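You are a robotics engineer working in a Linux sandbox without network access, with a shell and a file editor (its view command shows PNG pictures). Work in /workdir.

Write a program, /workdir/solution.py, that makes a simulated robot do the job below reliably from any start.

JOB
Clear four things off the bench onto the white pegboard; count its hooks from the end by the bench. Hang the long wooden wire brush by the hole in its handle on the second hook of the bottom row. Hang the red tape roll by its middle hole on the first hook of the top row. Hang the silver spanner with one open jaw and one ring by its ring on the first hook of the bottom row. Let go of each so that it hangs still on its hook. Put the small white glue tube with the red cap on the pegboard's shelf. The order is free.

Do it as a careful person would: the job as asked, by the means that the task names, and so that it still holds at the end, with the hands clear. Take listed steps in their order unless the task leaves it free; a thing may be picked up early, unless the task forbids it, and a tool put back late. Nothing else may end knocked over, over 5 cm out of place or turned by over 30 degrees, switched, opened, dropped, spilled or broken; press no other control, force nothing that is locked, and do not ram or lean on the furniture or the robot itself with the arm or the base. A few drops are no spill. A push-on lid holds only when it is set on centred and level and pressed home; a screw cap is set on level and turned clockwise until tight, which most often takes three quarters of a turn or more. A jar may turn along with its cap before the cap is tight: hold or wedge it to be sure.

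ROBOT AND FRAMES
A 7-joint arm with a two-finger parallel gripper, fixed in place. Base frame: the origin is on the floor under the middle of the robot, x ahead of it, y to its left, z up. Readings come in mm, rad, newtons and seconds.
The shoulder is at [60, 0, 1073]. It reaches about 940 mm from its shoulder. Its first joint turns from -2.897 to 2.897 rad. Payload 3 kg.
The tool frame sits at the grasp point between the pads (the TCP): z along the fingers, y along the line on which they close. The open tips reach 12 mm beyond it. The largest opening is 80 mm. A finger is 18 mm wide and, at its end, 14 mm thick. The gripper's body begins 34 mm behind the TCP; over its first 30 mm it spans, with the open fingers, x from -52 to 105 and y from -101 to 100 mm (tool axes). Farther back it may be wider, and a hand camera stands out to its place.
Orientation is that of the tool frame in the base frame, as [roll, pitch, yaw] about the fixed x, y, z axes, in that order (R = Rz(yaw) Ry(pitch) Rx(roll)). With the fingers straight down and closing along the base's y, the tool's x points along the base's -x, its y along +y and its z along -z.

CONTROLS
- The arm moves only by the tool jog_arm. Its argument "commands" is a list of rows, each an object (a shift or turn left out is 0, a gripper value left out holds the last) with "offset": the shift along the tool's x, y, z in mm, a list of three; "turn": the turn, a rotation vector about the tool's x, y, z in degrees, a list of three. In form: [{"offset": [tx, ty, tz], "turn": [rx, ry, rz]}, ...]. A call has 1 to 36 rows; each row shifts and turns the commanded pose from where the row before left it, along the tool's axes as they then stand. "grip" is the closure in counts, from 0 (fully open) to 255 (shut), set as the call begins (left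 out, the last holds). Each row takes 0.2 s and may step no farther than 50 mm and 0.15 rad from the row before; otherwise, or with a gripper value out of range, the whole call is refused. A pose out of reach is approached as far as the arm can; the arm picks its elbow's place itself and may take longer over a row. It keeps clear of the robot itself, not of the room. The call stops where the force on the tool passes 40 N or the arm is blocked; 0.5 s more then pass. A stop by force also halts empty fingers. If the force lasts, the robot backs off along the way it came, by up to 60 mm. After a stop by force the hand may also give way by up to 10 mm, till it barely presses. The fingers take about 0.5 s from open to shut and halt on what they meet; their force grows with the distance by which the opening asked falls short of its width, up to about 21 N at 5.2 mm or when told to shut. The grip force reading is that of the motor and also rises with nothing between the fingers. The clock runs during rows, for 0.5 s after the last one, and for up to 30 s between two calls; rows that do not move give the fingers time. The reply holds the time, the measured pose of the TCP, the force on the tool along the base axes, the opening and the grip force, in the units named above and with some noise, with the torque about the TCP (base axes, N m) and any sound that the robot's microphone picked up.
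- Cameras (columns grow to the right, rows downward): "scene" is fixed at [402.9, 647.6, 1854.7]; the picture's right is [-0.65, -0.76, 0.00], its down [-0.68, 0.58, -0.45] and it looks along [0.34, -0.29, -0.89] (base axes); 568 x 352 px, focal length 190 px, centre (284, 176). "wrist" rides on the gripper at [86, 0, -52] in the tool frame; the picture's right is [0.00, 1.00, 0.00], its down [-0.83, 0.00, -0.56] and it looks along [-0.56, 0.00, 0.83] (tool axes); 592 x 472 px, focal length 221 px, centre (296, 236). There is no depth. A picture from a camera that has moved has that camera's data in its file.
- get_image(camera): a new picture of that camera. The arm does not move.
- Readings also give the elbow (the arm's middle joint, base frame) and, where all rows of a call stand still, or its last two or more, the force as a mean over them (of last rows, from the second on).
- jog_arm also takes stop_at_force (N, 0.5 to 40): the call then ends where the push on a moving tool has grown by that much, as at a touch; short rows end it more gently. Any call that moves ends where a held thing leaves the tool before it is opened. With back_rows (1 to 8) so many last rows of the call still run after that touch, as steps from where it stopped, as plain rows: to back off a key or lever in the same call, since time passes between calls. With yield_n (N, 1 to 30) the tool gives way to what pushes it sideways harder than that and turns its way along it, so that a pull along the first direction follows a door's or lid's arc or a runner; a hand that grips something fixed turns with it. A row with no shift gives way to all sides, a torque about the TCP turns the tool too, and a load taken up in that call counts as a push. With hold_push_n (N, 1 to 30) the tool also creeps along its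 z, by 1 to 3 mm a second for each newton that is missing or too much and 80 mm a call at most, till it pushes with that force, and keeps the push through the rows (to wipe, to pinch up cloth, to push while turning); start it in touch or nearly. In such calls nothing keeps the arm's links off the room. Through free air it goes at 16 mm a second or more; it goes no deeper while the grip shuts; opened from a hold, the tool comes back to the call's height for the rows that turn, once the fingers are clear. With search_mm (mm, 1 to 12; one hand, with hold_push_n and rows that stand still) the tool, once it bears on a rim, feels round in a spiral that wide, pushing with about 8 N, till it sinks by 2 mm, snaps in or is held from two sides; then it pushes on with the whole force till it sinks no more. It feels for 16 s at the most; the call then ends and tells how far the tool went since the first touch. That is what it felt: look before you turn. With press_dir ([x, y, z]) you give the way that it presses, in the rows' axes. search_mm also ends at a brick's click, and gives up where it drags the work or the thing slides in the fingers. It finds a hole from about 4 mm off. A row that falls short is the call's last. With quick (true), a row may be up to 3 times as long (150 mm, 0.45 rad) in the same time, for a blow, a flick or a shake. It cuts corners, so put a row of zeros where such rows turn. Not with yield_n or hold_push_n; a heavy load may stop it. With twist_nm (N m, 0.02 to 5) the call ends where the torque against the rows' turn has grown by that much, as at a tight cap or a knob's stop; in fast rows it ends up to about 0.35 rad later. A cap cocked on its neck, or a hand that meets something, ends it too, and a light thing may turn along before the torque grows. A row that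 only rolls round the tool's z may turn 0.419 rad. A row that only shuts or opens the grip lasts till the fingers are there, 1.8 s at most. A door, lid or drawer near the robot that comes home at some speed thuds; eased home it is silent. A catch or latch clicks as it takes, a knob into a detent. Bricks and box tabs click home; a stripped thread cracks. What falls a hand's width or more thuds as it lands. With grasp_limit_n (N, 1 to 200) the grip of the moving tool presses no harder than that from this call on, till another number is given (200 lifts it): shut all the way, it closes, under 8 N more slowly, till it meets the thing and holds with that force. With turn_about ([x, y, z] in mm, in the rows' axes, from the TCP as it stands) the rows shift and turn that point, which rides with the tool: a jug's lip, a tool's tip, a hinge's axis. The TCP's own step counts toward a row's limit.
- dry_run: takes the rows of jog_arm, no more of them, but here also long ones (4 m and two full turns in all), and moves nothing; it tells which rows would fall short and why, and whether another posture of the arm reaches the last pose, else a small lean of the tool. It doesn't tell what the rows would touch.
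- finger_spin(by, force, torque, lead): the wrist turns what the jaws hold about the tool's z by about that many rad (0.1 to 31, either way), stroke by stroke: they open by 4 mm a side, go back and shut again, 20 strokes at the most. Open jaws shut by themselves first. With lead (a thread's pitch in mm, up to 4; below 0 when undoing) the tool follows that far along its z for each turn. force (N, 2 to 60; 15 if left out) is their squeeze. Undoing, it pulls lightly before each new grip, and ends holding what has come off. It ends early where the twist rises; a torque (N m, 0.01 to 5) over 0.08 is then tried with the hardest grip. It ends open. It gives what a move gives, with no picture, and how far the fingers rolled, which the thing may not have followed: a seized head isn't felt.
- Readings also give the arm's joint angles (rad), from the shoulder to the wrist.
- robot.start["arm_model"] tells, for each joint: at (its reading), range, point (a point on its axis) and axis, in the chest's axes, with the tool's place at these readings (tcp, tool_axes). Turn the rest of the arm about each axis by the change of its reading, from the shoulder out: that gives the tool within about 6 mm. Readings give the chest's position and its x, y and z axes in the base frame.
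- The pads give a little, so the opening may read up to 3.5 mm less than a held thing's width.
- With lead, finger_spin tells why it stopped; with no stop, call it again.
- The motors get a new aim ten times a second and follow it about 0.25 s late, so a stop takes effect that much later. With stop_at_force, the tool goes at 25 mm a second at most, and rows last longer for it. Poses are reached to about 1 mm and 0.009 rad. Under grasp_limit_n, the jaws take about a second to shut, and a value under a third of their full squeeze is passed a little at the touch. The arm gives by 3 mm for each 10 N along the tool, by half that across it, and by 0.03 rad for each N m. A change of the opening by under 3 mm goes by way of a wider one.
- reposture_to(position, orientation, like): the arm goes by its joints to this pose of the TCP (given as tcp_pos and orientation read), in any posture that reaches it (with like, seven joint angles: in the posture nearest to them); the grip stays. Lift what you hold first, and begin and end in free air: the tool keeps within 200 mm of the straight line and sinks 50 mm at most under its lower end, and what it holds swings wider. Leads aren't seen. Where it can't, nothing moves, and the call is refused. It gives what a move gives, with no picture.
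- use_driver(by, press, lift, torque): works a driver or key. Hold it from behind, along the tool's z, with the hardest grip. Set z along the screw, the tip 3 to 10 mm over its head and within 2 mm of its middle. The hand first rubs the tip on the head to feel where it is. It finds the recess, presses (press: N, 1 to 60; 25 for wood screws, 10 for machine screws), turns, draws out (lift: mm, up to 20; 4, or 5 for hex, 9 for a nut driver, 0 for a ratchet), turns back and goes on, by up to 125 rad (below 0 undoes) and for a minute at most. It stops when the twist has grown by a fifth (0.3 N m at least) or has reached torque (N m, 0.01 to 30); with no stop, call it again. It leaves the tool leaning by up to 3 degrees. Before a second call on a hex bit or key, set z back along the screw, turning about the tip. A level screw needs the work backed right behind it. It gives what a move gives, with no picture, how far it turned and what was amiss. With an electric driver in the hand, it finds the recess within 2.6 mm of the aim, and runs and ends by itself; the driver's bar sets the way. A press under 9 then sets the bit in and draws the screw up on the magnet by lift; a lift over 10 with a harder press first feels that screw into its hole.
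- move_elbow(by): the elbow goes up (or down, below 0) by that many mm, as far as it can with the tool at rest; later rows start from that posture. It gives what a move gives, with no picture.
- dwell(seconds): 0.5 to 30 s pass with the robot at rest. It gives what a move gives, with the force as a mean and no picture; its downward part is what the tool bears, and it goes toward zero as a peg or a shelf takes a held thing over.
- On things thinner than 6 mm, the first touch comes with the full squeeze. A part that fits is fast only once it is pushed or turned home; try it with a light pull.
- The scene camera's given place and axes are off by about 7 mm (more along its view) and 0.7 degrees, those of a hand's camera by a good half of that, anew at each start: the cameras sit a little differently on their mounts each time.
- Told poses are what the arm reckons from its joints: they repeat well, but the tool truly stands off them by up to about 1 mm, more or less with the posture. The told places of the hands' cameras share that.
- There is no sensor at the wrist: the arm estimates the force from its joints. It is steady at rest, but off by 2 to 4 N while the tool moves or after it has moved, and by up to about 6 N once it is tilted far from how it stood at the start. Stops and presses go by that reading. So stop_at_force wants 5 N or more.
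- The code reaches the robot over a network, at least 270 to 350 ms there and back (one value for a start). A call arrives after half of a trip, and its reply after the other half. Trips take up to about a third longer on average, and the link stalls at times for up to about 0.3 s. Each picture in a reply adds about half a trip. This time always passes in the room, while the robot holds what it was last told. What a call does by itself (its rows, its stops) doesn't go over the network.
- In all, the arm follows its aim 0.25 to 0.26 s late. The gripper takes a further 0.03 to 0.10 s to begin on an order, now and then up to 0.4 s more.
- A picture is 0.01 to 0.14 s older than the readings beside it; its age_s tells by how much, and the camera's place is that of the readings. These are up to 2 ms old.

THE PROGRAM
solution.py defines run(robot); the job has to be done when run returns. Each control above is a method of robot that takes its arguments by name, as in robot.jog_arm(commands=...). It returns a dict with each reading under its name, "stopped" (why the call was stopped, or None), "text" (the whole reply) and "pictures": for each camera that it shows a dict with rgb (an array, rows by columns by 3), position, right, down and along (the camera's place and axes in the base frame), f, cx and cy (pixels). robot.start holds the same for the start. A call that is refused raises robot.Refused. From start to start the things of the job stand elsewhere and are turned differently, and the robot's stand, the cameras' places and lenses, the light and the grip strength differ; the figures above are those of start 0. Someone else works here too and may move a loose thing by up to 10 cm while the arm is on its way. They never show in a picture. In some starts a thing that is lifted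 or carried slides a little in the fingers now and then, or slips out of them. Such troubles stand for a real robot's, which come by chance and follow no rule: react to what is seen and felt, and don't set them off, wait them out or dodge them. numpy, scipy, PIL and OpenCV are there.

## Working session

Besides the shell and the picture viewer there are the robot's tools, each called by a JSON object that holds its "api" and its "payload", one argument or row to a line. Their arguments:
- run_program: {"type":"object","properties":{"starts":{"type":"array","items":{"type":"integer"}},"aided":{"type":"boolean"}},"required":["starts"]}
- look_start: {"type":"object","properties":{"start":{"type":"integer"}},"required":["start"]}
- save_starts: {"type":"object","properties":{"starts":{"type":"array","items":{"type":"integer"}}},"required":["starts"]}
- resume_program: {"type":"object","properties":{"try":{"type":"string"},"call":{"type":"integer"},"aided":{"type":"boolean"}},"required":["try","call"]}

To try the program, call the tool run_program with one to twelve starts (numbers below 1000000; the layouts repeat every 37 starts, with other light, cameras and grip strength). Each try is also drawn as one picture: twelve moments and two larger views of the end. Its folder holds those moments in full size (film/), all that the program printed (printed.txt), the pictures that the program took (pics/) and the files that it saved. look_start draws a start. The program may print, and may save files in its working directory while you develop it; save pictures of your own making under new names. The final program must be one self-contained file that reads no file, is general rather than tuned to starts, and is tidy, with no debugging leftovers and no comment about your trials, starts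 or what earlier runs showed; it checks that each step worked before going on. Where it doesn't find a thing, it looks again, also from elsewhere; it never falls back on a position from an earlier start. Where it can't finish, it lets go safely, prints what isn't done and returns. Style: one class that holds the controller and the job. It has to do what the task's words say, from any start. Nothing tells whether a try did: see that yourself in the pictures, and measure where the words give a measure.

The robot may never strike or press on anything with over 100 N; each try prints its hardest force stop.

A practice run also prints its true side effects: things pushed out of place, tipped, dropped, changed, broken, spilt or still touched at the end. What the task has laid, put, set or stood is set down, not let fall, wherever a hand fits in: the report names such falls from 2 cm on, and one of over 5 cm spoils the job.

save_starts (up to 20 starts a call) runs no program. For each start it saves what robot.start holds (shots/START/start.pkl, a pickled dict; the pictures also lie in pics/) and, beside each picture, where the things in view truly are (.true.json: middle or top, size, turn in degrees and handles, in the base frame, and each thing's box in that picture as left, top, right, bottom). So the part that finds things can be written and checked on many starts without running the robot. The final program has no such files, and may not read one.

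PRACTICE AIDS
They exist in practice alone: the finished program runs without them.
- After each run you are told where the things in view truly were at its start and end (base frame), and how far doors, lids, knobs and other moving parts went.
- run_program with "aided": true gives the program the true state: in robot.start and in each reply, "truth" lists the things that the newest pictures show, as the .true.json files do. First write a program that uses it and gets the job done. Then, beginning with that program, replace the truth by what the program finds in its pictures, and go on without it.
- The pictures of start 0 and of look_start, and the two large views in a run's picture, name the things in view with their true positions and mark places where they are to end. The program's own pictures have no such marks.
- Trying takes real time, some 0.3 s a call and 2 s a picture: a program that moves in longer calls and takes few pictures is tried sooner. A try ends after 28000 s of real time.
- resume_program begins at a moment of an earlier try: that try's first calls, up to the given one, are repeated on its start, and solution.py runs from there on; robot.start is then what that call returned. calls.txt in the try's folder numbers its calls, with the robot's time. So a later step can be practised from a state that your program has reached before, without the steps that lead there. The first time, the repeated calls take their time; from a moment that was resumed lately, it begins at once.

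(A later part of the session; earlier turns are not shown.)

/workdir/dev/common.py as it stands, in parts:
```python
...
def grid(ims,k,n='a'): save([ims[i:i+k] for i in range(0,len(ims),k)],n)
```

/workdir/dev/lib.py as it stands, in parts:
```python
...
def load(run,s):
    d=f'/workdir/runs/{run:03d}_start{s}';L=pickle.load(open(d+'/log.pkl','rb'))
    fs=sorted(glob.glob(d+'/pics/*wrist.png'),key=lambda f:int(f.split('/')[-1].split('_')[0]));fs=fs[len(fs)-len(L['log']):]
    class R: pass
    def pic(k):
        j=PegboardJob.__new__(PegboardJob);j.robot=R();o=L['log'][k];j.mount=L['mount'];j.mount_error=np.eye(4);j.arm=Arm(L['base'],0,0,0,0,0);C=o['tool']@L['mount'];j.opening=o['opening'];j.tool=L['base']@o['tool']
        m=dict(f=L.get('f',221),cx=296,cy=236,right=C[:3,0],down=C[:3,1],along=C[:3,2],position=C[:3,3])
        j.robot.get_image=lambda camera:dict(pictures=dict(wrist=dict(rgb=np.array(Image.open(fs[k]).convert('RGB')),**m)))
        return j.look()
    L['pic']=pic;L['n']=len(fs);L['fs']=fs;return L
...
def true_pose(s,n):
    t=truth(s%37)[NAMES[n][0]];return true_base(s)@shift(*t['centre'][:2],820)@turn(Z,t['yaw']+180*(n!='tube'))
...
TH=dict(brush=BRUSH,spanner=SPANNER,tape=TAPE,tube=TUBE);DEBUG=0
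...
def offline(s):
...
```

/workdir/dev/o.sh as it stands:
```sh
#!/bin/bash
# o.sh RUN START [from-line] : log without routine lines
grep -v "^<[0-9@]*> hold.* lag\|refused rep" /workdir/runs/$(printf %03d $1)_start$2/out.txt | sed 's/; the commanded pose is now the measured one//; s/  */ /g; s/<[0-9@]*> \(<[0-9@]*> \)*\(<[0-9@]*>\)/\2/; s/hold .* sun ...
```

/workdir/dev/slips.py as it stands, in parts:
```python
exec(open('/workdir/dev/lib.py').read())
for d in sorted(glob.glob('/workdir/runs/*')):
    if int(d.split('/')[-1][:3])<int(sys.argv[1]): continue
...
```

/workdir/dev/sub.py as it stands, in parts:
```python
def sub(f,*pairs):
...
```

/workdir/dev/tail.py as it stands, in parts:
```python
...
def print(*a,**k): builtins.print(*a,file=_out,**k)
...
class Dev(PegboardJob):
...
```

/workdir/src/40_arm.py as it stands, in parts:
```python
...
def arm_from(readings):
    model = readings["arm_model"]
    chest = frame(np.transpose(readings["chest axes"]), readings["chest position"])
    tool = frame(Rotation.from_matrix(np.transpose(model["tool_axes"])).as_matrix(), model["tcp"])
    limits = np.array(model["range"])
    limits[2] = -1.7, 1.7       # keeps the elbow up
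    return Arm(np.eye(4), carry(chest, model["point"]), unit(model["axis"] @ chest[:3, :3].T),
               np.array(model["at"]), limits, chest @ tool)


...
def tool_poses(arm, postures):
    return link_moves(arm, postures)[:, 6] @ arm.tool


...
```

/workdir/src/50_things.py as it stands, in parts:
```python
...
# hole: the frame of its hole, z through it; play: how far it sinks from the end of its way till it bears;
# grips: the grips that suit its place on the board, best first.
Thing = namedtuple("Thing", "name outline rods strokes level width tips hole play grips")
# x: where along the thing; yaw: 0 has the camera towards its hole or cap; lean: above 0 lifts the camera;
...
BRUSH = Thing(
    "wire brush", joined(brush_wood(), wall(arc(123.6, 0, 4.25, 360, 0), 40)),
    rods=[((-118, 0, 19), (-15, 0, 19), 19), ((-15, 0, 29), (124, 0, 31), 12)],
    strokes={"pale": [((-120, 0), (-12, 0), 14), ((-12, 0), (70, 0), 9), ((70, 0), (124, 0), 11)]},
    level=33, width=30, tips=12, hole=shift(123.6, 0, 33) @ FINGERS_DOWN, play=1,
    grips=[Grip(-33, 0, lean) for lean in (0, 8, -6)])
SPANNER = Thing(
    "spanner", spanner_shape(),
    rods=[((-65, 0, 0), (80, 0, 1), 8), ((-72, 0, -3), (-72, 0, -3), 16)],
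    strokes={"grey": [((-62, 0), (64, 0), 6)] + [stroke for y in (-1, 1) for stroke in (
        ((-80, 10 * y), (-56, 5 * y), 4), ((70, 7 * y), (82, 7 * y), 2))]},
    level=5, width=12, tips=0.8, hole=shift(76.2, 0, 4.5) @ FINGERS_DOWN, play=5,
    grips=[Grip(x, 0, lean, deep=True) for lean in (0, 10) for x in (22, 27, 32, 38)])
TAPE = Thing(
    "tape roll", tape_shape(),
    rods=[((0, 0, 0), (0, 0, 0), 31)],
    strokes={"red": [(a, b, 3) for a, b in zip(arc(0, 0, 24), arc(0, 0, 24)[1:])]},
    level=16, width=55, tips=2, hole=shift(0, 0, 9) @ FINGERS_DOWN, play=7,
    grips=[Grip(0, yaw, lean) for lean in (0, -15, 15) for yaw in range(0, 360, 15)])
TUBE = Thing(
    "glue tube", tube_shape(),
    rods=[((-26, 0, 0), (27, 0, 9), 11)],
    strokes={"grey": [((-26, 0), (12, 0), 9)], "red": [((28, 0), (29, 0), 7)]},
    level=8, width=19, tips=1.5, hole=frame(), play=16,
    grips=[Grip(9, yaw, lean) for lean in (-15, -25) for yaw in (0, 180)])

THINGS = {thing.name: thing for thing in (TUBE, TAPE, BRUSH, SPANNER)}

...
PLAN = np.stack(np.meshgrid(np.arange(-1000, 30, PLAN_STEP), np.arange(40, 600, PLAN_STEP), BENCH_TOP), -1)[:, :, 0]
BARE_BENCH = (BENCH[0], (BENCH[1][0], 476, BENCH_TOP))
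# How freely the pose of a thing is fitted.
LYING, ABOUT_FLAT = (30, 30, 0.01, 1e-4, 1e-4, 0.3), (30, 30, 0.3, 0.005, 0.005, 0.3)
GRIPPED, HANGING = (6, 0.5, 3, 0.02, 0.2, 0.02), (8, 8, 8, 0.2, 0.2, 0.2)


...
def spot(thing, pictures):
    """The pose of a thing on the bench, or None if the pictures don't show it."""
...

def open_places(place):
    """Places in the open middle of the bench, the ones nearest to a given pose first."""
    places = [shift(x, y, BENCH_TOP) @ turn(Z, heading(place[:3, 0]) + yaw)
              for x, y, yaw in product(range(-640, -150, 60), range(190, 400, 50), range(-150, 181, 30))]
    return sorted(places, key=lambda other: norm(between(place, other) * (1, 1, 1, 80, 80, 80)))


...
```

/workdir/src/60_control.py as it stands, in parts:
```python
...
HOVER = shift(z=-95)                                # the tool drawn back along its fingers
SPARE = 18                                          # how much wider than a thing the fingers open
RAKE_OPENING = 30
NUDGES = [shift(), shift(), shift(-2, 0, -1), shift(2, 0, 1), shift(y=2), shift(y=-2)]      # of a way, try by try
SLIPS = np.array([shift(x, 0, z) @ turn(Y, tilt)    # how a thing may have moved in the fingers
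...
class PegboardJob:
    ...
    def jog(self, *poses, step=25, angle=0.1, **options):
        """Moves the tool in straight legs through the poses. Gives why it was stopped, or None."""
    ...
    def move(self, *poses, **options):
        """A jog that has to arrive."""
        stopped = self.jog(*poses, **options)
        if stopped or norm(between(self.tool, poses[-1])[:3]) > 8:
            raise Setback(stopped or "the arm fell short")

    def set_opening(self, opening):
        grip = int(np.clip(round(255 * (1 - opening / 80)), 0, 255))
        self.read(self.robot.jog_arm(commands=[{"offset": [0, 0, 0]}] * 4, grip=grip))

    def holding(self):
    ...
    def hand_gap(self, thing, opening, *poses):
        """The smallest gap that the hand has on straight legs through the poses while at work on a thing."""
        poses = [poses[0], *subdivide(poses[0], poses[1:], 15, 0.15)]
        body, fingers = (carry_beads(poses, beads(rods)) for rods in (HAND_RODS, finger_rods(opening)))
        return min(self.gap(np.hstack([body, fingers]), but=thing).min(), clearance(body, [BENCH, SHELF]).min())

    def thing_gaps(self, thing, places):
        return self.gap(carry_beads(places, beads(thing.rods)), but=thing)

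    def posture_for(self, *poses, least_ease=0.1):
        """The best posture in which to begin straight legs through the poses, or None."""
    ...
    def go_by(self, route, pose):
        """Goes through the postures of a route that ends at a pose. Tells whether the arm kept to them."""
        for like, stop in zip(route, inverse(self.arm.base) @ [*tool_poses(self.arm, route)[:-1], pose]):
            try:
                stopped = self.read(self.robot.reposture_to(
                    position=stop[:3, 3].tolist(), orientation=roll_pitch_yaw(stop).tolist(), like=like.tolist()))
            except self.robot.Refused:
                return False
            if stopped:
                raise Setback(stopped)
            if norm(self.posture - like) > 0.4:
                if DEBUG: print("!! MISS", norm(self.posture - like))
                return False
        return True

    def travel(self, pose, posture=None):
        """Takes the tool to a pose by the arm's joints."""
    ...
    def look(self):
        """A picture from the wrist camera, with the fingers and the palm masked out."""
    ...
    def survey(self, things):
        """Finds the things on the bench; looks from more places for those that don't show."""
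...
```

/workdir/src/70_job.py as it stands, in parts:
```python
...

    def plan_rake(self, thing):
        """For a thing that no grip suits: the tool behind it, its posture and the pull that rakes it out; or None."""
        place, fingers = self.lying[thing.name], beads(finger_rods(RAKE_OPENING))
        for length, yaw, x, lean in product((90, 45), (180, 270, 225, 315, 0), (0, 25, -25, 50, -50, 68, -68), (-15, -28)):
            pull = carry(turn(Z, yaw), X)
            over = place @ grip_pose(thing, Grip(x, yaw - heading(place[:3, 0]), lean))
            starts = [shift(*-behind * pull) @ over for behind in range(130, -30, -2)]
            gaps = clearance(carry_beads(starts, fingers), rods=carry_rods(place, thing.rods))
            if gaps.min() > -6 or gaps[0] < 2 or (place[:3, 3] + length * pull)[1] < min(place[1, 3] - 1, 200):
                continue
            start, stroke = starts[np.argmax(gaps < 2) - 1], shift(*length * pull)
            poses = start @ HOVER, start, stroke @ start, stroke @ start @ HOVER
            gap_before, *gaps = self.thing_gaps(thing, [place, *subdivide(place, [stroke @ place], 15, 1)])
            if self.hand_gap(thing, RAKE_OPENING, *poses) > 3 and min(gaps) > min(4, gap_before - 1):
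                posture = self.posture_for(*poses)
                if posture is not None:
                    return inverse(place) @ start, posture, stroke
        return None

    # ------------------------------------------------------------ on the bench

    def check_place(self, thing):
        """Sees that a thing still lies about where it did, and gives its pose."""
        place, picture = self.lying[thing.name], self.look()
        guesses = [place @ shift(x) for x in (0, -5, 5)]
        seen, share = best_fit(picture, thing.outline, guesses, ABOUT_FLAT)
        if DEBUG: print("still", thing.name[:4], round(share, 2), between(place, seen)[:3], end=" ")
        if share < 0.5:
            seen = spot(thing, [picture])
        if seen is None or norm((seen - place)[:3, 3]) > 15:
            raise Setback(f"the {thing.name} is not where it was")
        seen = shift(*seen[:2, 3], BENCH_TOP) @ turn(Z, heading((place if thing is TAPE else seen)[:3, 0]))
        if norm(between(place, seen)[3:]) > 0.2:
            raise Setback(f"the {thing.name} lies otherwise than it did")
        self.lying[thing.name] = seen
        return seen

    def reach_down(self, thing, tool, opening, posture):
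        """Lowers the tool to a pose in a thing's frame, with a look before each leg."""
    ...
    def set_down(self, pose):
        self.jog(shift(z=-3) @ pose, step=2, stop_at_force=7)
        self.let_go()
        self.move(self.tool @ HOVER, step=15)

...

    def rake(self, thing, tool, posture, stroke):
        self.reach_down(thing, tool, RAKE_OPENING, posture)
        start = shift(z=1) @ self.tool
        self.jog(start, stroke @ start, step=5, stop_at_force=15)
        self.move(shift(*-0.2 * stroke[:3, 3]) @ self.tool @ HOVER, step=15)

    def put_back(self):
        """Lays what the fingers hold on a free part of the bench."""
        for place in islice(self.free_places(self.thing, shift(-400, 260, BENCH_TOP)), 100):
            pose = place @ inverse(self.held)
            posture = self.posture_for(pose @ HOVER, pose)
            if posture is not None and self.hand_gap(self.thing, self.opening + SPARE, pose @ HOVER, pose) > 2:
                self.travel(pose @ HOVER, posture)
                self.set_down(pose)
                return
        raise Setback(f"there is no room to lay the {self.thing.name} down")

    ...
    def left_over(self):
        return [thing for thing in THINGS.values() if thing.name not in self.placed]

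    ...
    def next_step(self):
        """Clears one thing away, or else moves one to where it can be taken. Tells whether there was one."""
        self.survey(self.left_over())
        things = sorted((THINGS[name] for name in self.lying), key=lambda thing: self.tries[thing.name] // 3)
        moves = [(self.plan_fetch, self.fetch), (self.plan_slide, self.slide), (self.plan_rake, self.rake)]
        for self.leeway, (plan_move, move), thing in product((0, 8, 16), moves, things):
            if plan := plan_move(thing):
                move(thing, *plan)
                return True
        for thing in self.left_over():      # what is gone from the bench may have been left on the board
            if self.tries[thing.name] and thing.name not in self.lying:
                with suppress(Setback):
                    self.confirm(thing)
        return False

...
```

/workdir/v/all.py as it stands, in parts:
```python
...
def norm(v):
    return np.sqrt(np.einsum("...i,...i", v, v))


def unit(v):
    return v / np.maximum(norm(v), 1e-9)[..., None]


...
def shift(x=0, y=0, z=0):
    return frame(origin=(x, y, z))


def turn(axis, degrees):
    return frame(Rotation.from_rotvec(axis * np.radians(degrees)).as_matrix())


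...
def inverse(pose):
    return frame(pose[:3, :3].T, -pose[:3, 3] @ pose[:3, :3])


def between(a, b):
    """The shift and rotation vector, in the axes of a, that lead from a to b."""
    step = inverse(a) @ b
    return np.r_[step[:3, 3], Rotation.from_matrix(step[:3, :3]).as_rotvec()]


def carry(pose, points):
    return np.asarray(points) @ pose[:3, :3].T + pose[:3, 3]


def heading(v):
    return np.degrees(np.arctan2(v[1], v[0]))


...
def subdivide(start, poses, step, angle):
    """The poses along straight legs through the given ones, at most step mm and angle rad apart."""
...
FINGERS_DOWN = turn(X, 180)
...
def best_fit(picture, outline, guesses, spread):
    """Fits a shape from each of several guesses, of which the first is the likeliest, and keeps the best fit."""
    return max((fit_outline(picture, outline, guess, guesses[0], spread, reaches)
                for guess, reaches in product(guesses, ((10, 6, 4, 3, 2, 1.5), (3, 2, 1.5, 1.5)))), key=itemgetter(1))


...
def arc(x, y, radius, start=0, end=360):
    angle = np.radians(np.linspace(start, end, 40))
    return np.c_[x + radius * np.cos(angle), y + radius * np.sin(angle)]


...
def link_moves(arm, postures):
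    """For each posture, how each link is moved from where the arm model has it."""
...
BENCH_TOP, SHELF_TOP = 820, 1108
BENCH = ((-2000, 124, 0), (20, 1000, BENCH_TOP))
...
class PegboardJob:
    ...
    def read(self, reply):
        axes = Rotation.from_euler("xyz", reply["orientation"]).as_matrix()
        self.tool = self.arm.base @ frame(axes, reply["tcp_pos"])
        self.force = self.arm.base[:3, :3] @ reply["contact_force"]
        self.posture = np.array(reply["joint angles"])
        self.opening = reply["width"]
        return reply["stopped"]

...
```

View /workdir/v/a.png

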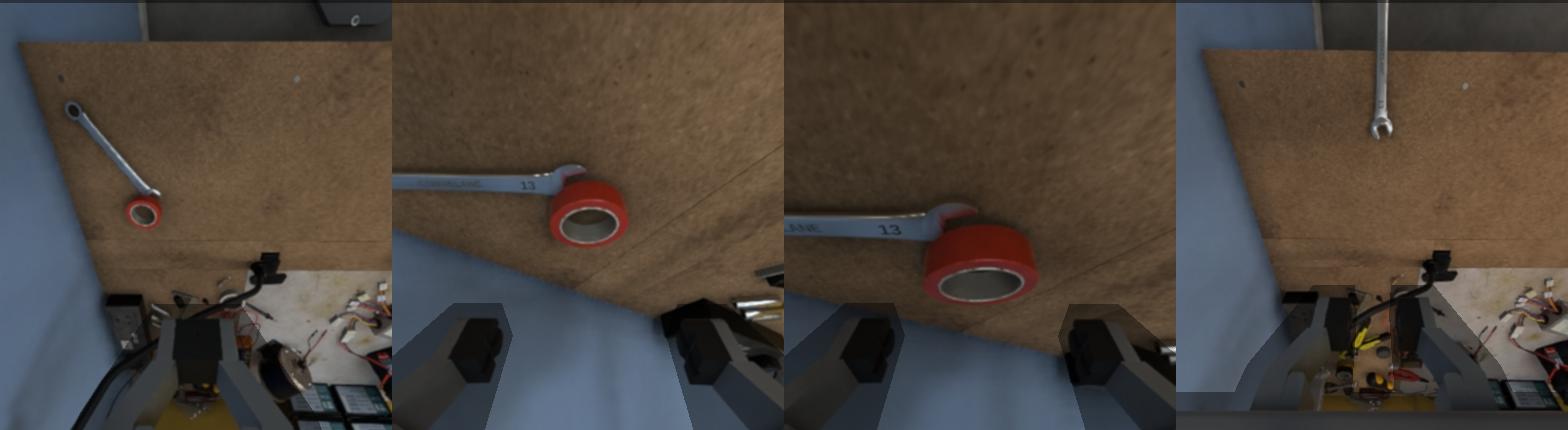

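```bash
cd /workdir && cat > dev/t18.py <<'E'
exec(open('/workdir/dev/lib.py').read())
import collections
rows=[];ref=collections.Counter()
j=offline(0);arm=j.arm._replace(base=np.eye(4))
el=lambda q:(link_moves(arm,np.array(q)[None])[0,3]@np.r_[arm.points[3],1])[:3]
for d in sorted(glob.glob('/workdir/runs/*')):
    if int(d.split('/')[-1][:3])<int(sys.argv[1]): continue
    try: L=pickle.load(open(d+'/log.pkl','rb'));C=L['calls']
    except Exception: continue
    for n,(name,k,o) in enumerate(C):
        if 'like' not in k: continue
        if isinstance(o,str): ref[o[:200]]+=1;rows.append(np.r_[k['like'],el(k['like']),np.full(10,np.nan),9]);continue
        q=np.array(o['joint angles']);rows.append(np.r_[k['like'],el(k['like']),q,el(q),norm(q-k['like'])])
R=np.array(rows);print(ref,len(R),(R[:,-1]>.4).sum())
import matplotlib;matplotlib.use('Agg');import matplotlib.pyplot as P
f,a=P.subplots(1,3,figsize=(18,6))
for ax,(i,k) in zip(a,((7,8),(1,2),(0,1))):
    ax.scatter(R[:,i],R[:,k],c=np.minimum(R[:,-1],1),s=8,cmap='jet')
    for r in R[(R[:,-1]>.25)&(R[:,-1]<8)]: ax.plot(r[[i,i+10]],r[[k,k+10]],'k',lw=.4)
    ax.scatter(R[R[:,-1]>8,i],R[R[:,-1]>8,k],marker='x',c='m');ax.set_title(str((i,k)))
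P.tight_layout();P.savefig('/workdir/v/a.png',dpi=80)
E
python dev/t18.py 23
```

```text
Counter({'it found no way there; nothing moved': 3}) 1433 51Traceback (most recent call last):
  File "/workdir/dev/t18.py", line 15, in <module>
    import matplotlib;matplotlib.use('Agg');import matplotlib.pyplot as P
    ^^^^^^^^^^^^^^^^^
ModuleNotFoundError: No module named 'matplotlib'
```

```bash
cd /workdir && sed -i '/^import matplotlib/,$d' dev/t18.py && cat >> dev/t18.py <<'E'
ims=[]
for i,k in ((7,8),(1,2),(6,5),(3,4)):
    im=np.full((400,400,3),255,'u1');lo=R[:,[i,k]].min(0);hi=R[:,[i,k]].max(0);f=lambda v:tuple(((v-lo)/(hi-lo)*360+20).astype(int).tolist())
    for r in R[np.argsort(R[:,-1])]:
        cv2.circle(im,f(r[[i,k]]),2,(255,0,255) if r[-1]>8 else (255,0,0) if r[-1]>.4 else (255,180,0) if r[-1]>.2 else (0,120,255),-1)
        if .4<r[-1]<8: cv2.line(im,f(r[[i,k]]),f(r[[i+10,k+10]]),(0,0,0),1)
    cv2.putText(im,f'{i}:{lo[0]:.1f}..{hi[0]:.1f} / {k}:{lo[1]:.1f}..{hi[1]:.1f}',(5,14),0,.5,(0,0,0));ims.append(im)
grid(ims,4)
for r in R[R[:,-1]>.4][::5]: print(r[:7],r[10:17],r[-1].round(2))
print(arm.limits.T)
E
python dev/t18.py 23
```

```text
Counter({'it found no way there; nothing moved': 3}) 1433 51
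[ 0.11 -1.24 -0.98  1.89  0.57  0.37  0.52] [-0.56 -0.38 -1.07  1.81  1.7   1.12  0.14] 1.78
[ 0.96 -1.21 -0.75  2.3  -0.92  1.4  -2.74] [ 0.68 -1.   -0.69  2.34 -0.66  1.19 -2.92] 0.52
[ 0.96 -1.21 -0.75  2.3  -0.92  1.4  -2.74] [ 0.68 -1.   -0.69  2.34 -0.67  1.18 -2.92] 0.52
[ 0.95 -1.22 -0.79  2.26 -0.93  1.41 -3.02] [ 0.69 -1.   -0.74  2.29 -0.69  1.2  -3.19] 0.49
[ 0.87 -1.26 -0.53  2.19 -0.97  1.21 -2.5 ] [ 0.62 -1.14 -0.51  2.22 -0.75  1.04 -2.63] 0.42
[ 1.   -1.26 -0.82  2.2  -0.98  1.46 -3.22] [ 0.78 -1.05 -0.81  2.23 -0.77  1.26 -3.36] 0.44
[ 1.01 -1.25 -0.75  2.3  -0.96  1.44 -2.72] [ 0.71 -1.02 -0.7   2.33 -0.7   1.21 -2.9 ] 0.55
[ 0.94 -1.21 -0.79  2.26 -0.92  1.4  -3.03] [ 0.68 -0.99 -0.74  2.29 -0.68  1.19 -3.2 ] 0.5
[-1.26 -1.38  0.74  2.11  0.99  0.76  1.39] [nan nan nan nan nan nan nan] 9.0
[ 0.77 -1.31 -0.73  2.52 -0.48  1.01 -3.25] [ 0.46 -1.09 -0.59  2.54 -0.05  0.91 -3.58] 0.68
[ 0.57 -0.46 -0.45  2.25 -0.41  1.07 -0.19] [ 0.59 -0.25 -0.33  2.24 -0.25  0.96  0.42] 0.69
[[-2.86 -1.73 -1.7   0.1  -2.86 -0.58 -3.65]
 [ 2.86  1.73  1.7   3.04  2.86  3.12  2.08]]
```

View /workdir/v/a.png

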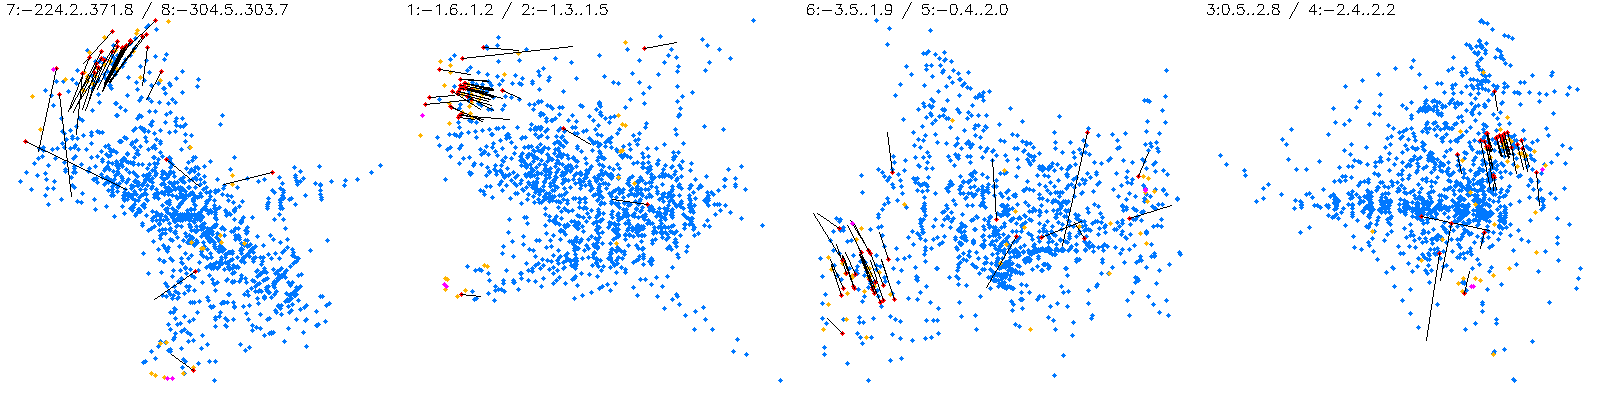

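```bash
cd /workdir && cat dev/sub.py && python - <<'E'
exec(open('dev/sub.py').read())
sub('src/40_arm.py',"    limits[2] = -1.7, 1.7       # keeps the elbow up\n","    limits[1:3] = (-1.55, 1.7), (-1.7, 1.7)     # keeps the elbow up\n")
sub('src/60_control.py',"        for like, stop in zip(route, inverse(self.arm.base) @ [*tool_poses(self.arm, route)[:-1], pose]):\n",
"        stops = inverse(self.arm.base) @ [*tool_poses(self.arm, route)[:-1], pose]\n        for like, stop, allowed in zip(route, stops, [0.4] * (len(route) - 1) + [0.9]):\n",
"if norm(self.posture - like) > 0.4:","if norm(self.posture - like) > allowed:",
"""        self.read(self.robot.jog_arm(commands=[{"offset": [0, 0, 0]}] * 4, grip=grip))
""","""        for _ in range(3):      # a stop halts the fingers
            if not self.read(self.robot.jog_arm(commands=[{"offset": [0, 0, 0]}] * 4, grip=grip)):
                return
""")
sub('src/70_job.py',"self.jog(shift(z=-3) @ pose, step=2, stop_at_force=7)","self.jog(shift(z=0.5) @ pose, step=2, stop_at_force=7)",
"""        if share < 0.5:
            seen = spot(thing, [picture])
""","""        if share < 0.5:
            seen, share = best_fit(picture, thing.outline, guesses, PROPPED_UP)
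        if share < 0.5:
            seen = spot(thing, [picture])
""")
sub('src/50_things.py',"""LYING, ABOUT_FLAT = (30, 30, 0.01, 1e-4, 1e-4, 0.3), (30, 30, 0.3, 0.005, 0.005, 0.3)
GRIPPED, HANGING = (6, 0.5, 3, 0.02, 0.2, 0.02), (8, 8, 8, 0.2, 0.2, 0.2)
""","""LYING, ABOUT_FLAT = (30, 30, 0.01, 1e-4, 1e-4, 0.3), (30, 30, 0.3, 0.005, 0.005, 0.3)
PROPPED_UP, GRIPPED, HANGING = (5, 5, 3, 0.1, 0.1, 0.1), (6, 0.5, 3, 0.02, 0.2, 0.02), (8, 8, 8, 0.2, 0.2, 0.2)
""")
E
cat > dev/x_drag.py <<'E'
def clear_bench(s):
    s.survey(s.left_over())
    def tr(th):
        s.look();t=[t for t in s.robot.last['truth'] if th.name in t['name'] and 'double' not in t['name']]
        return t and (carry(s.arm.base,t[0]['centre']).round(),t[0]['yaw'])
    for th,x,top in ((TAPE,None,18),(TUBE,-10,10),(SPANNER,30,6),(BRUSH,-60,38)):
      for lean in (-28,):
       try:
        place=s.lying[th.name];p=carry(place,(x,0,top)) if x else place[:3,3]+(0,-24,top)
        pose=shift(*p)@turn(Z,-90)@FINGERS_DOWN@turn(Y,lean)@shift(-7,0,-12)
        s.set_opening(0);s.travel(pose@HOVER);print(th.name,tr(th))
        s.move(shift(z=8)@pose);s.jog(shift(z=-6)@pose,step=1,stop_at_force=6);print('touch',(s.tool-pose)[:3,3],s.force)
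        r=s.jog(shift(y=-50)@s.tool,step=5,hold_push_n=7,press_dir=(-s.tool[2,:3]).tolist());print('drag',r,(s.tool-pose)[:3,3],s.force)
        s.move(shift(z=80)@s.tool);print(th.name,tr(th))
       except Setback as e: print(e)
Dev.clear_bench=clear_bench
E
dev/mk.sh dev/tail.py dev/x_drag.py; python - <<'E'
import sys;sys.argv=['']
exec(open('/workdir/dev/lib.py').read())
for s in (0,1,4,5,6,9,12,13): print(s,[true_pose(s,n)[:2,3].round() for n in TH])
L=load(24,29)
for k in (23,24,29):
    p=shift(-101.5,340.5,820);f=best_fit(L['pic'](k),TAPE.outline,[p],PROPPED_UP);print(between(p,f[0]),f[1])
E
```

```text
def sub(f,*pairs):
    f='/workdir/'+f;s=open(f).read()
    for a,b in zip(pairs[::2],pairs[1::2]):
        if isinstance(a,tuple):
            assert s.count(a[0])==1,(f,a[0]);i=s.index(a[0]);k=s.index(a[1],i) if a[1] else len(s);s=s[:i]+b+s[k:]
        else:
            assert s.count(a)==1,(f,a,s.count(a));s=s.replace(a,b)
    open(f,'w').write(s)
0 [array([-683.,  258.]), array([-98., 302.]), array([-322.,  354.]), array([-540.,  386.])]
1 [array([-426.,  201.]), array([-106.,  182.]), array([-250.,  370.]), array([-533.,  341.])]
4 [array([-467.,  219.]), array([-277.,  294.]), array([-161.,  340.]), array([-539.,  324.])]
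5 [array([-660.,  306.]), array([-41., 370.]), array([-448.,  366.]), array([-535.,  295.])]
6 [array([-551.,  231.]), array([-37., 298.]), array([-240.,  312.]), array([-443.,  335.])]
9 [array([-490.,  206.]), array([-78., 356.]), array([-255.,  297.]), array([-515.,  290.])]
12 [array([-514.,  241.]), array([-144.,  374.]), array([-250.,  312.]), array([-366.,  326.])]
13 [array([-637.,  204.]), array([-301.,  395.]), array([-156.,  295.]), array([-648.,  381.])]
[ 1.44 -0.47 -1.44 -0.1   0.03  0.  ] 0.7704589915673812
[ 1.16 -0.31  1.77 -0.1   0.03 -0.  ] 0.7167094130513121
[ 1.53 -0.67  0.72 -0.09  0.05  0.01] 0.6855788290345796
```

{"api": "run_program", "payload": {
  "starts": [4],
  "aided": true
}}

```text
start 4: the program ran to its end; ended at 170 s after 104 calls; force stops 0; side effects: none; picture: runs/025_start4/film.png
truly, at the start (base frame, mm): wire brush middle [570.0, 156.0, 840.0], turned -70.0 degrees; bottom second pegboard hook top [476.0, -527.0, 1303.0], turned -135.0 degrees; insulating tape roll middle [872.0, 25.0, 829.0], turned 126.0 degrees; top left pegboard hook top [651.0, -342.0, 1507.0], turned -135.0 degrees; spanner middle [757.0, 75.0, 824.0], turned -111.0 degrees; bottom left pegboard hook top [668.0, -359.0, 1302.0], turned -135.0 degrees; glue tube middle [593.0, 281.0, 826.0], turned -49.0 degrees; pegboard shelf top [396.0, -608.0, 1108.0], turned -135.0 degrees
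truly, at the end (base frame, mm): wire brush middle [535.0, 117.0, 840.0], turned -65.0 degrees; bottom second pegboard hook top [476.0, -527.0, 1303.0], turned -135.0 degrees; insulating tape roll middle [847.0, 0.0, 848.0], turned 135.0 degrees; top left pegboard hook top [651.0, -342.0, 1507.0], turned -135.0 degrees; spanner middle [723.0, 41.0, 824.0], turned -110.0 degrees; bottom left pegboard hook top [668.0, -359.0, 1302.0], turned -135.0 degrees; glue tube middle [559.0, 245.0, 826.0], turned -49.0 degrees; pegboard shelf top [396.0, -608.0, 1108.0], turned -135.0 degrees; throttle connector middle [701.0, 439.0, 825.0], turned -23.0 degrees; charge connector middle [744.0, 442.0, 826.0], turned 0.0 degrees
truly, parts that move: magnifier lens turns from 0 (shut) to 55 (open) degrees: 0 at the start, 0 to 0 on the way, 0 at the end
```

```bash
cd /workdir && dev/o.sh 25 4 '2,$'
```

```text
<11@63> glue tube 0.82/0.93 0.35/0.61 tape roll 0.72/0.81 0.72/0.81 wire brush 0.75/0.62 0.65/0.55 spanner 0.81/0.79 0.69/0.65 <12@68> tape roll (array([-161., 340., 829.
touch [ 0.75 -0.5 0.52] [ 1.34 -0.21 0.8 ]
drag None [ -0.04 -48.73 -16.88] [0.49 3.04 1.2 ]
<13@73> tape roll (array([-161., 305., 848.]), 135.0)
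<14@78> glue tube (array([-540., 323., 826.]), -49.0)
touch [-0.17 -0.28 4.82] [ 0.99 0.43 -1.2 ]
drag None [ 0.38 -49.71 4.72] [-0. 3.11 5.8 ]
<15@83> glue tube (array([-538., 274., 826.]), -49.0)
<16@88> spanner (array([-278., 294., 824.]), -111.0)
touch [ 0.52 -0.64 1.32] [ 1.13 0.71 -0.3 ]
drag None [ 0.65 -48.65 1.42] [0.21 5.16 7. ]
<17@93> spanner (array([-278., 246., 824.]), -110.0)
<18@98> wire brush (array([-466., 215., 840.]), -63.0)
touch [ 0.31 -0.06 -0.98] [1.41 0. 0.4 ]
drag None [ 0.66 -49.69 -1.08] [0.92 2.33 4.6 ]
<19@103> wire brush (array([-464., 166., 840.]), -65.0)
Not done: the glue tube is not on the pegboard.
Not done: the tape roll is not on the pegboard.
Not done: the wire brush is not on the pegboard.
Not done: the spanner is not on the pegboard.
```

```bash
cd /workdir && cat dev/t15.py; cp -r src src_v24; python - <<'E'
exec(open('dev/sub.py').read())
sub('src/70_job.py',("    def plan_rake(","    # ------------------------------------------------------------ on the bench"),'''    def pulls(self, thing):
        """The straight pulls that would bring a thing nearer to the open middle of the bench, past the others."""
        place = self.lying[thing.name]
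        for length, aside in product((100, 50), (0, -35, 35, -70, 70)):
            pull = carry(turn(Z, heading(OPEN_BENCH - place[:3, 3]) + aside), length * X)
            gaps = self.thing_gaps(thing, [place, *subdivide(place, [shift(*pull) @ place], 15, 1)])
            if gaps.min() > min(4, gaps[0] - 1) and place[1, 3] + pull[1] > min(place[1, 3] - 1, 200):
                yield pull

    def plan_drag(self, thing):
        """For a thing that no grip suits: the tool with a fingertip on it, an opening, a posture and a pull; or None."""
        place = self.lying[thing.name]
        presses = [(self.hand_gap(thing, opening, pose), point, pose, opening)
                   for point in carry(place, thing.tops) for pose, opening in pressing_poses(point)]
        presses.sort(key=lambda press: -min(press[0], 15))
        for pull, (gap, point, pose, opening) in product(self.pulls(thing), presses):
            tips_over = thing is TAPE and (point - place[:3, 3]) @ unit(pull) > 10
            poses = pose @ HOVER, pose, shift(*pull) @ pose, shift(*pull) @ pose @ HOVER
            if gap > 1 and not tips_over and self.hand_gap(thing, opening, *poses) > 1:
                posture = self.posture_for(*poses)
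                if posture is not None:
                    return inverse(place) @ shift(z=4) @ pose, opening, posture, pull
        return None

''',("    def rake(","    def put_back("),'''    def drag(self, thing, tool, opening, posture, pull):
        self.reach_down(thing, tool, opening, posture)
        self.jog(shift(z=-10) @ self.tool, step=1, stop_at_force=6)
        self.jog(shift(*pull) @ self.tool, step=5, hold_push_n=7, press_dir=(-self.tool[2, :3]).tolist())
        self.move(self.tool @ HOVER, step=15)

''',"(self.plan_rake, self.rake)","(self.plan_drag, self.drag)","shift(-400, 260, BENCH_TOP)","shift(*OPEN_BENCH)")
sub('src/60_control.py',"RAKE_OPENING = 30\n","")
sub('src/50_things.py',"""# grips: the grips that suit its place on the board, best first.
Thing = namedtuple("Thing", "name outline rods strokes level width tips hole play grips")""",
"""# grips: the grips that suit its place on the board, best first; tops: where a fingertip can press to drag it.
Thing = namedtuple("Thing", "name outline rods strokes level width tips hole play grips tops")""",
"for lean in (0, 8, -6)])","for lean in (0, 8, -6)], tops=[(x, 0, 37) for x in (-60, -30, -105)])",
"for x in (22, 27, 32, 38)])","for x in (22, 27, 32, 38)],\n    tops=[(x, 0, 6.5) for x in (0, -35, 35, -60, 65)])",
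"for yaw in range(0, 360, 15)])","for yaw in range(0, 360, 15)],\n    tops=[(x, y, 18) for x, y in arc(0, 0, 24)[1::3]])",
"for yaw in (0, 180)])\n\nTHINGS","for yaw in (0, 180)],\n    tops=[(0, 0, 14), (-20, 0, 9), (27, 0, 19)])\n\nTHINGS",
"BARE_BENCH = (BENCH[0], (BENCH[1][0], 476, BENCH_TOP))\n","BARE_BENCH = (BENCH[0], (BENCH[1][0], 476, BENCH_TOP))\nOPEN_BENCH = np.array([-380, 240, BENCH_TOP])\n",
"def open_places(place):",'''def pressing_poses(point):
    """The tool's poses and openings that put the tips of the shut fingers, or of one open finger, on a point."""
    return [(shift(*point) @ turn(Z, yaw) @ FINGERS_DOWN @ turn(Y, lean) @ shift(-7, 46 * side, -12), 80 * abs(side))
            for side, lean, yaw in product((0, -1, 1), (-15, -30), (270, 245, 295, 220, 320, 195, 345, 175))]


def open_places(place):''')
E
sed -i 's/rake/drag/g' dev/t15.py
```

```text
exec(open('/workdir/dev/lib.py').read())
import time
rng=np.random.default_rng(int(sys.argv[3]) if len(sys.argv)>3 else 0)
for s in eval(sys.argv[1]):
    j=offline(s);o=f'{s:2}';t=time.time();R=float(sys.argv[2])
    for n in list(j.lying):
        for _ in range(50):
            a=rng.uniform(0,6.28);p=shift(*rng.uniform(.4,1)*R*np.array([np.cos(a),np.sin(a)]))@j.lying[n]@turn(Z,rng.uniform(-.3,.3)*R)
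            if R and j.thing_gaps(THINGS[n],[p])[0]>8 and p[1,3]>160 and carry(p,beads(THINGS[n].rods)[:,:3])[:,1].max()<470: j.lying[n]=p;break
    j.survey=lambda things:None
    def fetch(th,g,q):
        global o
        del j.lying[th.name];j.placed[th.name]=shift(z=-th.play)@ways_to_board(th,j.prongs.get(th.name))[0][-1];o+=' '+th.name[:2]+'*'*(j.leeway//8)
    def slide(th,g,q,path):
        global o
        j.lying[th.name]=path[-1];j.tries[th.name]+=1;o+=' S'+th.name[:2]+'*'*(j.leeway//8)
    def rake(th,g,q,st):
        global o
        j.lying[th.name]=st@j.lying[th.name];j.tries[th.name]+=1;o+=f' R{th.name[:2]}{st[:2,3].round()}'+'*'*(j.leeway//8)
    j.fetch,j.slide,j.rake=fetch,slide,rake
    for _ in range(14):
        if not j.left_over() or not j.next_step(): break
    print(o,'FAIL '+str({k:(v[:2,3].round(),round(heading(v[:3,0]))) for k,v in j.lying.items()}) if j.lying else '',round(time.time()-t),flush=True)
```

```bash
cd /workdir && sed -i 's/def drag(th,g,q,st):/def drag(th,g,op,q,st):/; s/j.lying\[th.name\]=st@j.lying/st=shift(*st);j.lying[th.name]=st@j.lying/; s/\[p\])\[0\]>8/[p])[0]>-2/' dev/t15.py && cat > dev/t19.py <<'E'
exec(open('/workdir/dev/lib.py').read())
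import time
j=offline(31);j.lying={TAPE.name:shift(-247,452,820)};t=time.time();p=j.plan_drag(TAPE);print(p and (between(FINGERS_DOWN,p[0]),p[1:]),time.time()-t)
E
python dev/t19.py; (timeout 560 python dev/t15.py 'range(0,18)' 100 1 > v/f1.txt & timeout 560 python dev/t15.py 'range(18,37)' 100 1 > v/f2.txt; wait); cat v/f1.txt v/f2.txt
```

```text
None 0.5541872978210449
 0 wi ta gl Rsp[-99. -13.] Ssp sp  2
 1 wi gl Ssp sp Rta[-62. -78.] ta  5
 2 wi gl Sta ta Rsp[-90. -45.] Ssp sp  6
 3 wi ta gl Ssp sp  2
 4 wi gl Ssp sp Rta[-80. -60.] ta  8
 5 wi ta gl Rsp[-97. -25.] Ssp sp  3
 6 wi ta gl Ssp sp  2
 7 wi gl Ssp sp Sta ta  4
 8 wi ta gl Ssp sp  2
 9 wi ta gl Ssp sp  2
10 wi ta gl Ssp sp  2
11 wi ta Ssp sp Rgl[ 16. -99.] gl  4
12 wi ta gl Ssp sp  2
13 wi ta gl Ssp sp  1
14 wi ta gl Ssp sp  2
15 wi gl Ssp sp Rta[-64. -77.] ta  5
16 wi ta gl Ssp sp  2
17 wi ta gl Ssp sp  2
18 wi ta gl Rsp[-99.  12.] Ssp sp  3
19 wi gl Ssp sp Rta[-62. -79.] ta  5
20 wi ta gl Ssp sp  2
21 wi ta gl Ssp sp  2
22 wi ta gl Ssp sp  2
23 wi ta gl Ssp sp  2
24 wi ta gl Ssp sp  2
25 wi ta gl Ssp sp  2
26 wi gl Rsp[-91. -41.] Ssp sp FAIL {'tape roll': (array([-221.,  460.]), 170)} 13
27 wi ta gl Ssp sp  1
28 wi ta gl Ssp sp  2
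29 wi ta gl Rsp[-94. -33.] Ssp sp  4
30 wi ta gl Rsp[-99. -11.] Ssp sp  4
31 wi ta gl Ssp sp  2
32 wi ta gl Ssp sp  2
33 wi ta gl Ssp sp  2
34 wi ta gl Ssp sp  2
35 wi ta gl Ssp sp  2
36 ta Swi wi gl Ssp sp  3
```

```bash
cd /workdir && cat > dev/t19.py <<'E'
exec(open('/workdir/dev/lib.py').read())
j=offline(31)
for c in ((-247,452),(-221,460)):
    P=shift(*c,820);j.lying={TAPE.name:P};print(np.array(list(j.pulls(TAPE)))[:,:2].round().tolist())
    R=[]
    for pt in carry(P,TAPE.tops):
        for side,lean,yaw in product((0,-1,1),(-15,-30,-36,45,60),range(0,360,15)):
            pose=shift(*pt)@turn(Z,yaw)@FINGERS_DOWN@turn(Y,lean)@shift(7*np.sign(lean),46*side,-12)
            if (pt-P[:3,3])[1]>-14: R.append((j.hand_gap(TAPE,80*abs(side),pose),*(pt-P[:3,3])[:2],side,lean,yaw))
    print(np.array(sorted(R)[::-1][:8]).round(1))
E
python dev/t19.py
```

```text
[[5.0, -100.0], [61.0, -79.0], [3.0, -50.0], [31.0, -39.0]]
[[  8.7  22.8  -7.6  -1.   60.  135. ]
 [  8.7  22.8  -7.6  -1.   60.  120. ]
 [  8.7 -20.3  12.8  -1.   60.  135. ]
 [  8.6 -22.1  -9.4  -1.   60.  120. ]
 [  8.3 -22.1  -9.4  -1.   60.  135. ]
 [  8.2 -20.3  12.8  -1.   60.  120. ]
 [  8.2 -22.1  -9.4  -1.   60.  105. ]
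 [  8.1 -22.1  -9.4  -1.   60.  150. ]]
[[-59.0, -81.0], [-1.0, -100.0], [56.0, -83.0], [-29.0, -41.0], [-1.0, -50.0], [28.0, -41.0]]
[[  8.7 -22.1  -9.4  -1.   60.  135. ]
 [  8.7 -22.1  -9.4  -1.   60.  120. ]
 [  7.3 -22.1  -9.4  -1.   45.  120. ]
 [  7.1 -22.1  -9.4  -1.   45.  135. ]
 [  6.2 -22.1  -9.4  -1.   60.  150. ]
 [  5.9 -23.9   1.9  -1.   60.  120. ]
 [  5.9 -22.1  -9.4  -1.   45.  150. ]
 [  5.6 -22.1  -9.4  -1.   60.  105. ]]
```

```bash
cd /workdir && python - <<'E'
exec(open('dev/sub.py').read())
sub('src/50_things.py',("    return [(shift(*point) @ turn(Z, yaw)","\n\ndef open_places"),'''    for lean, side, towards in product((-15, -30, 55), (0, -1, 1), (270, 245, 295, 220, 320, 195, 345, 175)):
        tool = shift(*point) @ turn(Z, towards + 180 * (lean > 0)) @ FINGERS_DOWN @ turn(Y, lean)
        yield tool @ shift(8 * np.sign(lean), 46 * side, -12), 80 * abs(side)
''',"tops=[(0, 0, 14), (-20, 0, 9), (27, 0, 19)]","tops=[(0, 0, 15), (-20, 0, 11), (27, 0, 19)]")
sub('src/70_job.py',"-min(press[0], 15))","-min(press[0], 12))")
E
cat > dev/t19.py <<'E'
exec(open('/workdir/dev/lib.py').read())
import time
for s in (31,26,3,0):
  j=offline(s)
  for c in ((-247,452),(-221,460),(-170,465),(-400,450),(-330,410),(-20,440)):
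    j.lying={TAPE.name:shift(*c,820)};t=time.time();p=j.plan_drag(TAPE);print(s,c,p and (p[0][:3,2],p[1],p[3]),round(time.time()-t,1))
E
python dev/t19.py; dev/mk.sh dev/tail.py
```

```text
31 (-247, 452) (array([-0.35,  0.74, -0.57]), 80, array([  5.06, -99.87,   0.  ])) 0.9
31 (-221, 460) (array([-0.35,  0.74, -0.57]), 80, array([ -1.5 , -99.99,   0.  ])) 0.8
31 (-170, 465) None 0.9
31 (-400, 450) (array([ 0.2 ,  0.17, -0.97]), 80, array([  9.48, -99.55,   0.  ])) 0.9
31 (-330, 410) (array([ 0.35,  0.74, -0.57]), 80, array([-28.22, -95.94,   0.  ])) 0.8
31 (-20, 440) None 1.2
26 (-247, 452) (array([-0.35,  0.74, -0.57]), 80, array([  5.06, -99.87,   0.  ])) 0.8
26 (-221, 460) (array([-0.35,  0.74, -0.57]), 80, array([ -1.5 , -99.99,   0.  ])) 1.2
26 (-170, 465) (array([ 0.  ,  0.5 , -0.87]), 80, array([-68.23, -73.11,   0.  ])) 1.5
26 (-400, 450) (array([ 0.2 ,  0.17, -0.97]), 80, array([  9.48, -99.55,   0.  ])) 1.5
26 (-330, 410) (array([ 0.35,  0.74, -0.57]), 80, array([-28.22, -95.94,   0.  ])) 1.1
26 (-20, 440) (array([ 0.  ,  0.5 , -0.87]), 80, array([-43.75, -89.92,   0.  ])) 0.9
3 (-247, 452) (array([-0.35,  0.74, -0.57]), 80, array([  5.06, -99.87,   0.  ])) 0.9
3 (-221, 460) (array([-0.35,  0.74, -0.57]), 80, array([ -1.5 , -99.99,   0.  ])) 0.9
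3 (-170, 465) None 1.0
3 (-400, 450) (array([ 0.2 ,  0.17, -0.97]), 80, array([  9.48, -99.55,   0.  ])) 0.9
3 (-330, 410) (array([ 0.35,  0.74, -0.57]), 80, array([-28.22, -95.94,   0.  ])) 0.8
3 (-20, 440) None 1.3
0 (-247, 452) (array([-0.35,  0.74, -0.57]), 80, array([  5.06, -99.87,   0.  ])) 0.8
0 (-221, 460) (array([-0.35,  0.74, -0.57]), 80, array([ -1.5 , -99.99,   0.  ])) 0.9
0 (-170, 465) None 1.0
0 (-400, 450) (array([ 0.2 ,  0.17, -0.97]), 80, array([  9.48, -99.55,   0.  ])) 1.3
0 (-330, 410) (array([ 0.35,  0.74, -0.57]), 80, array([-28.22, -95.94,   0.  ])) 1.1
0 (-20, 440) (array([ 0.  ,  0.82, -0.57]), 80, array([-43.75, -89.92,   0.  ])) 1.0
```

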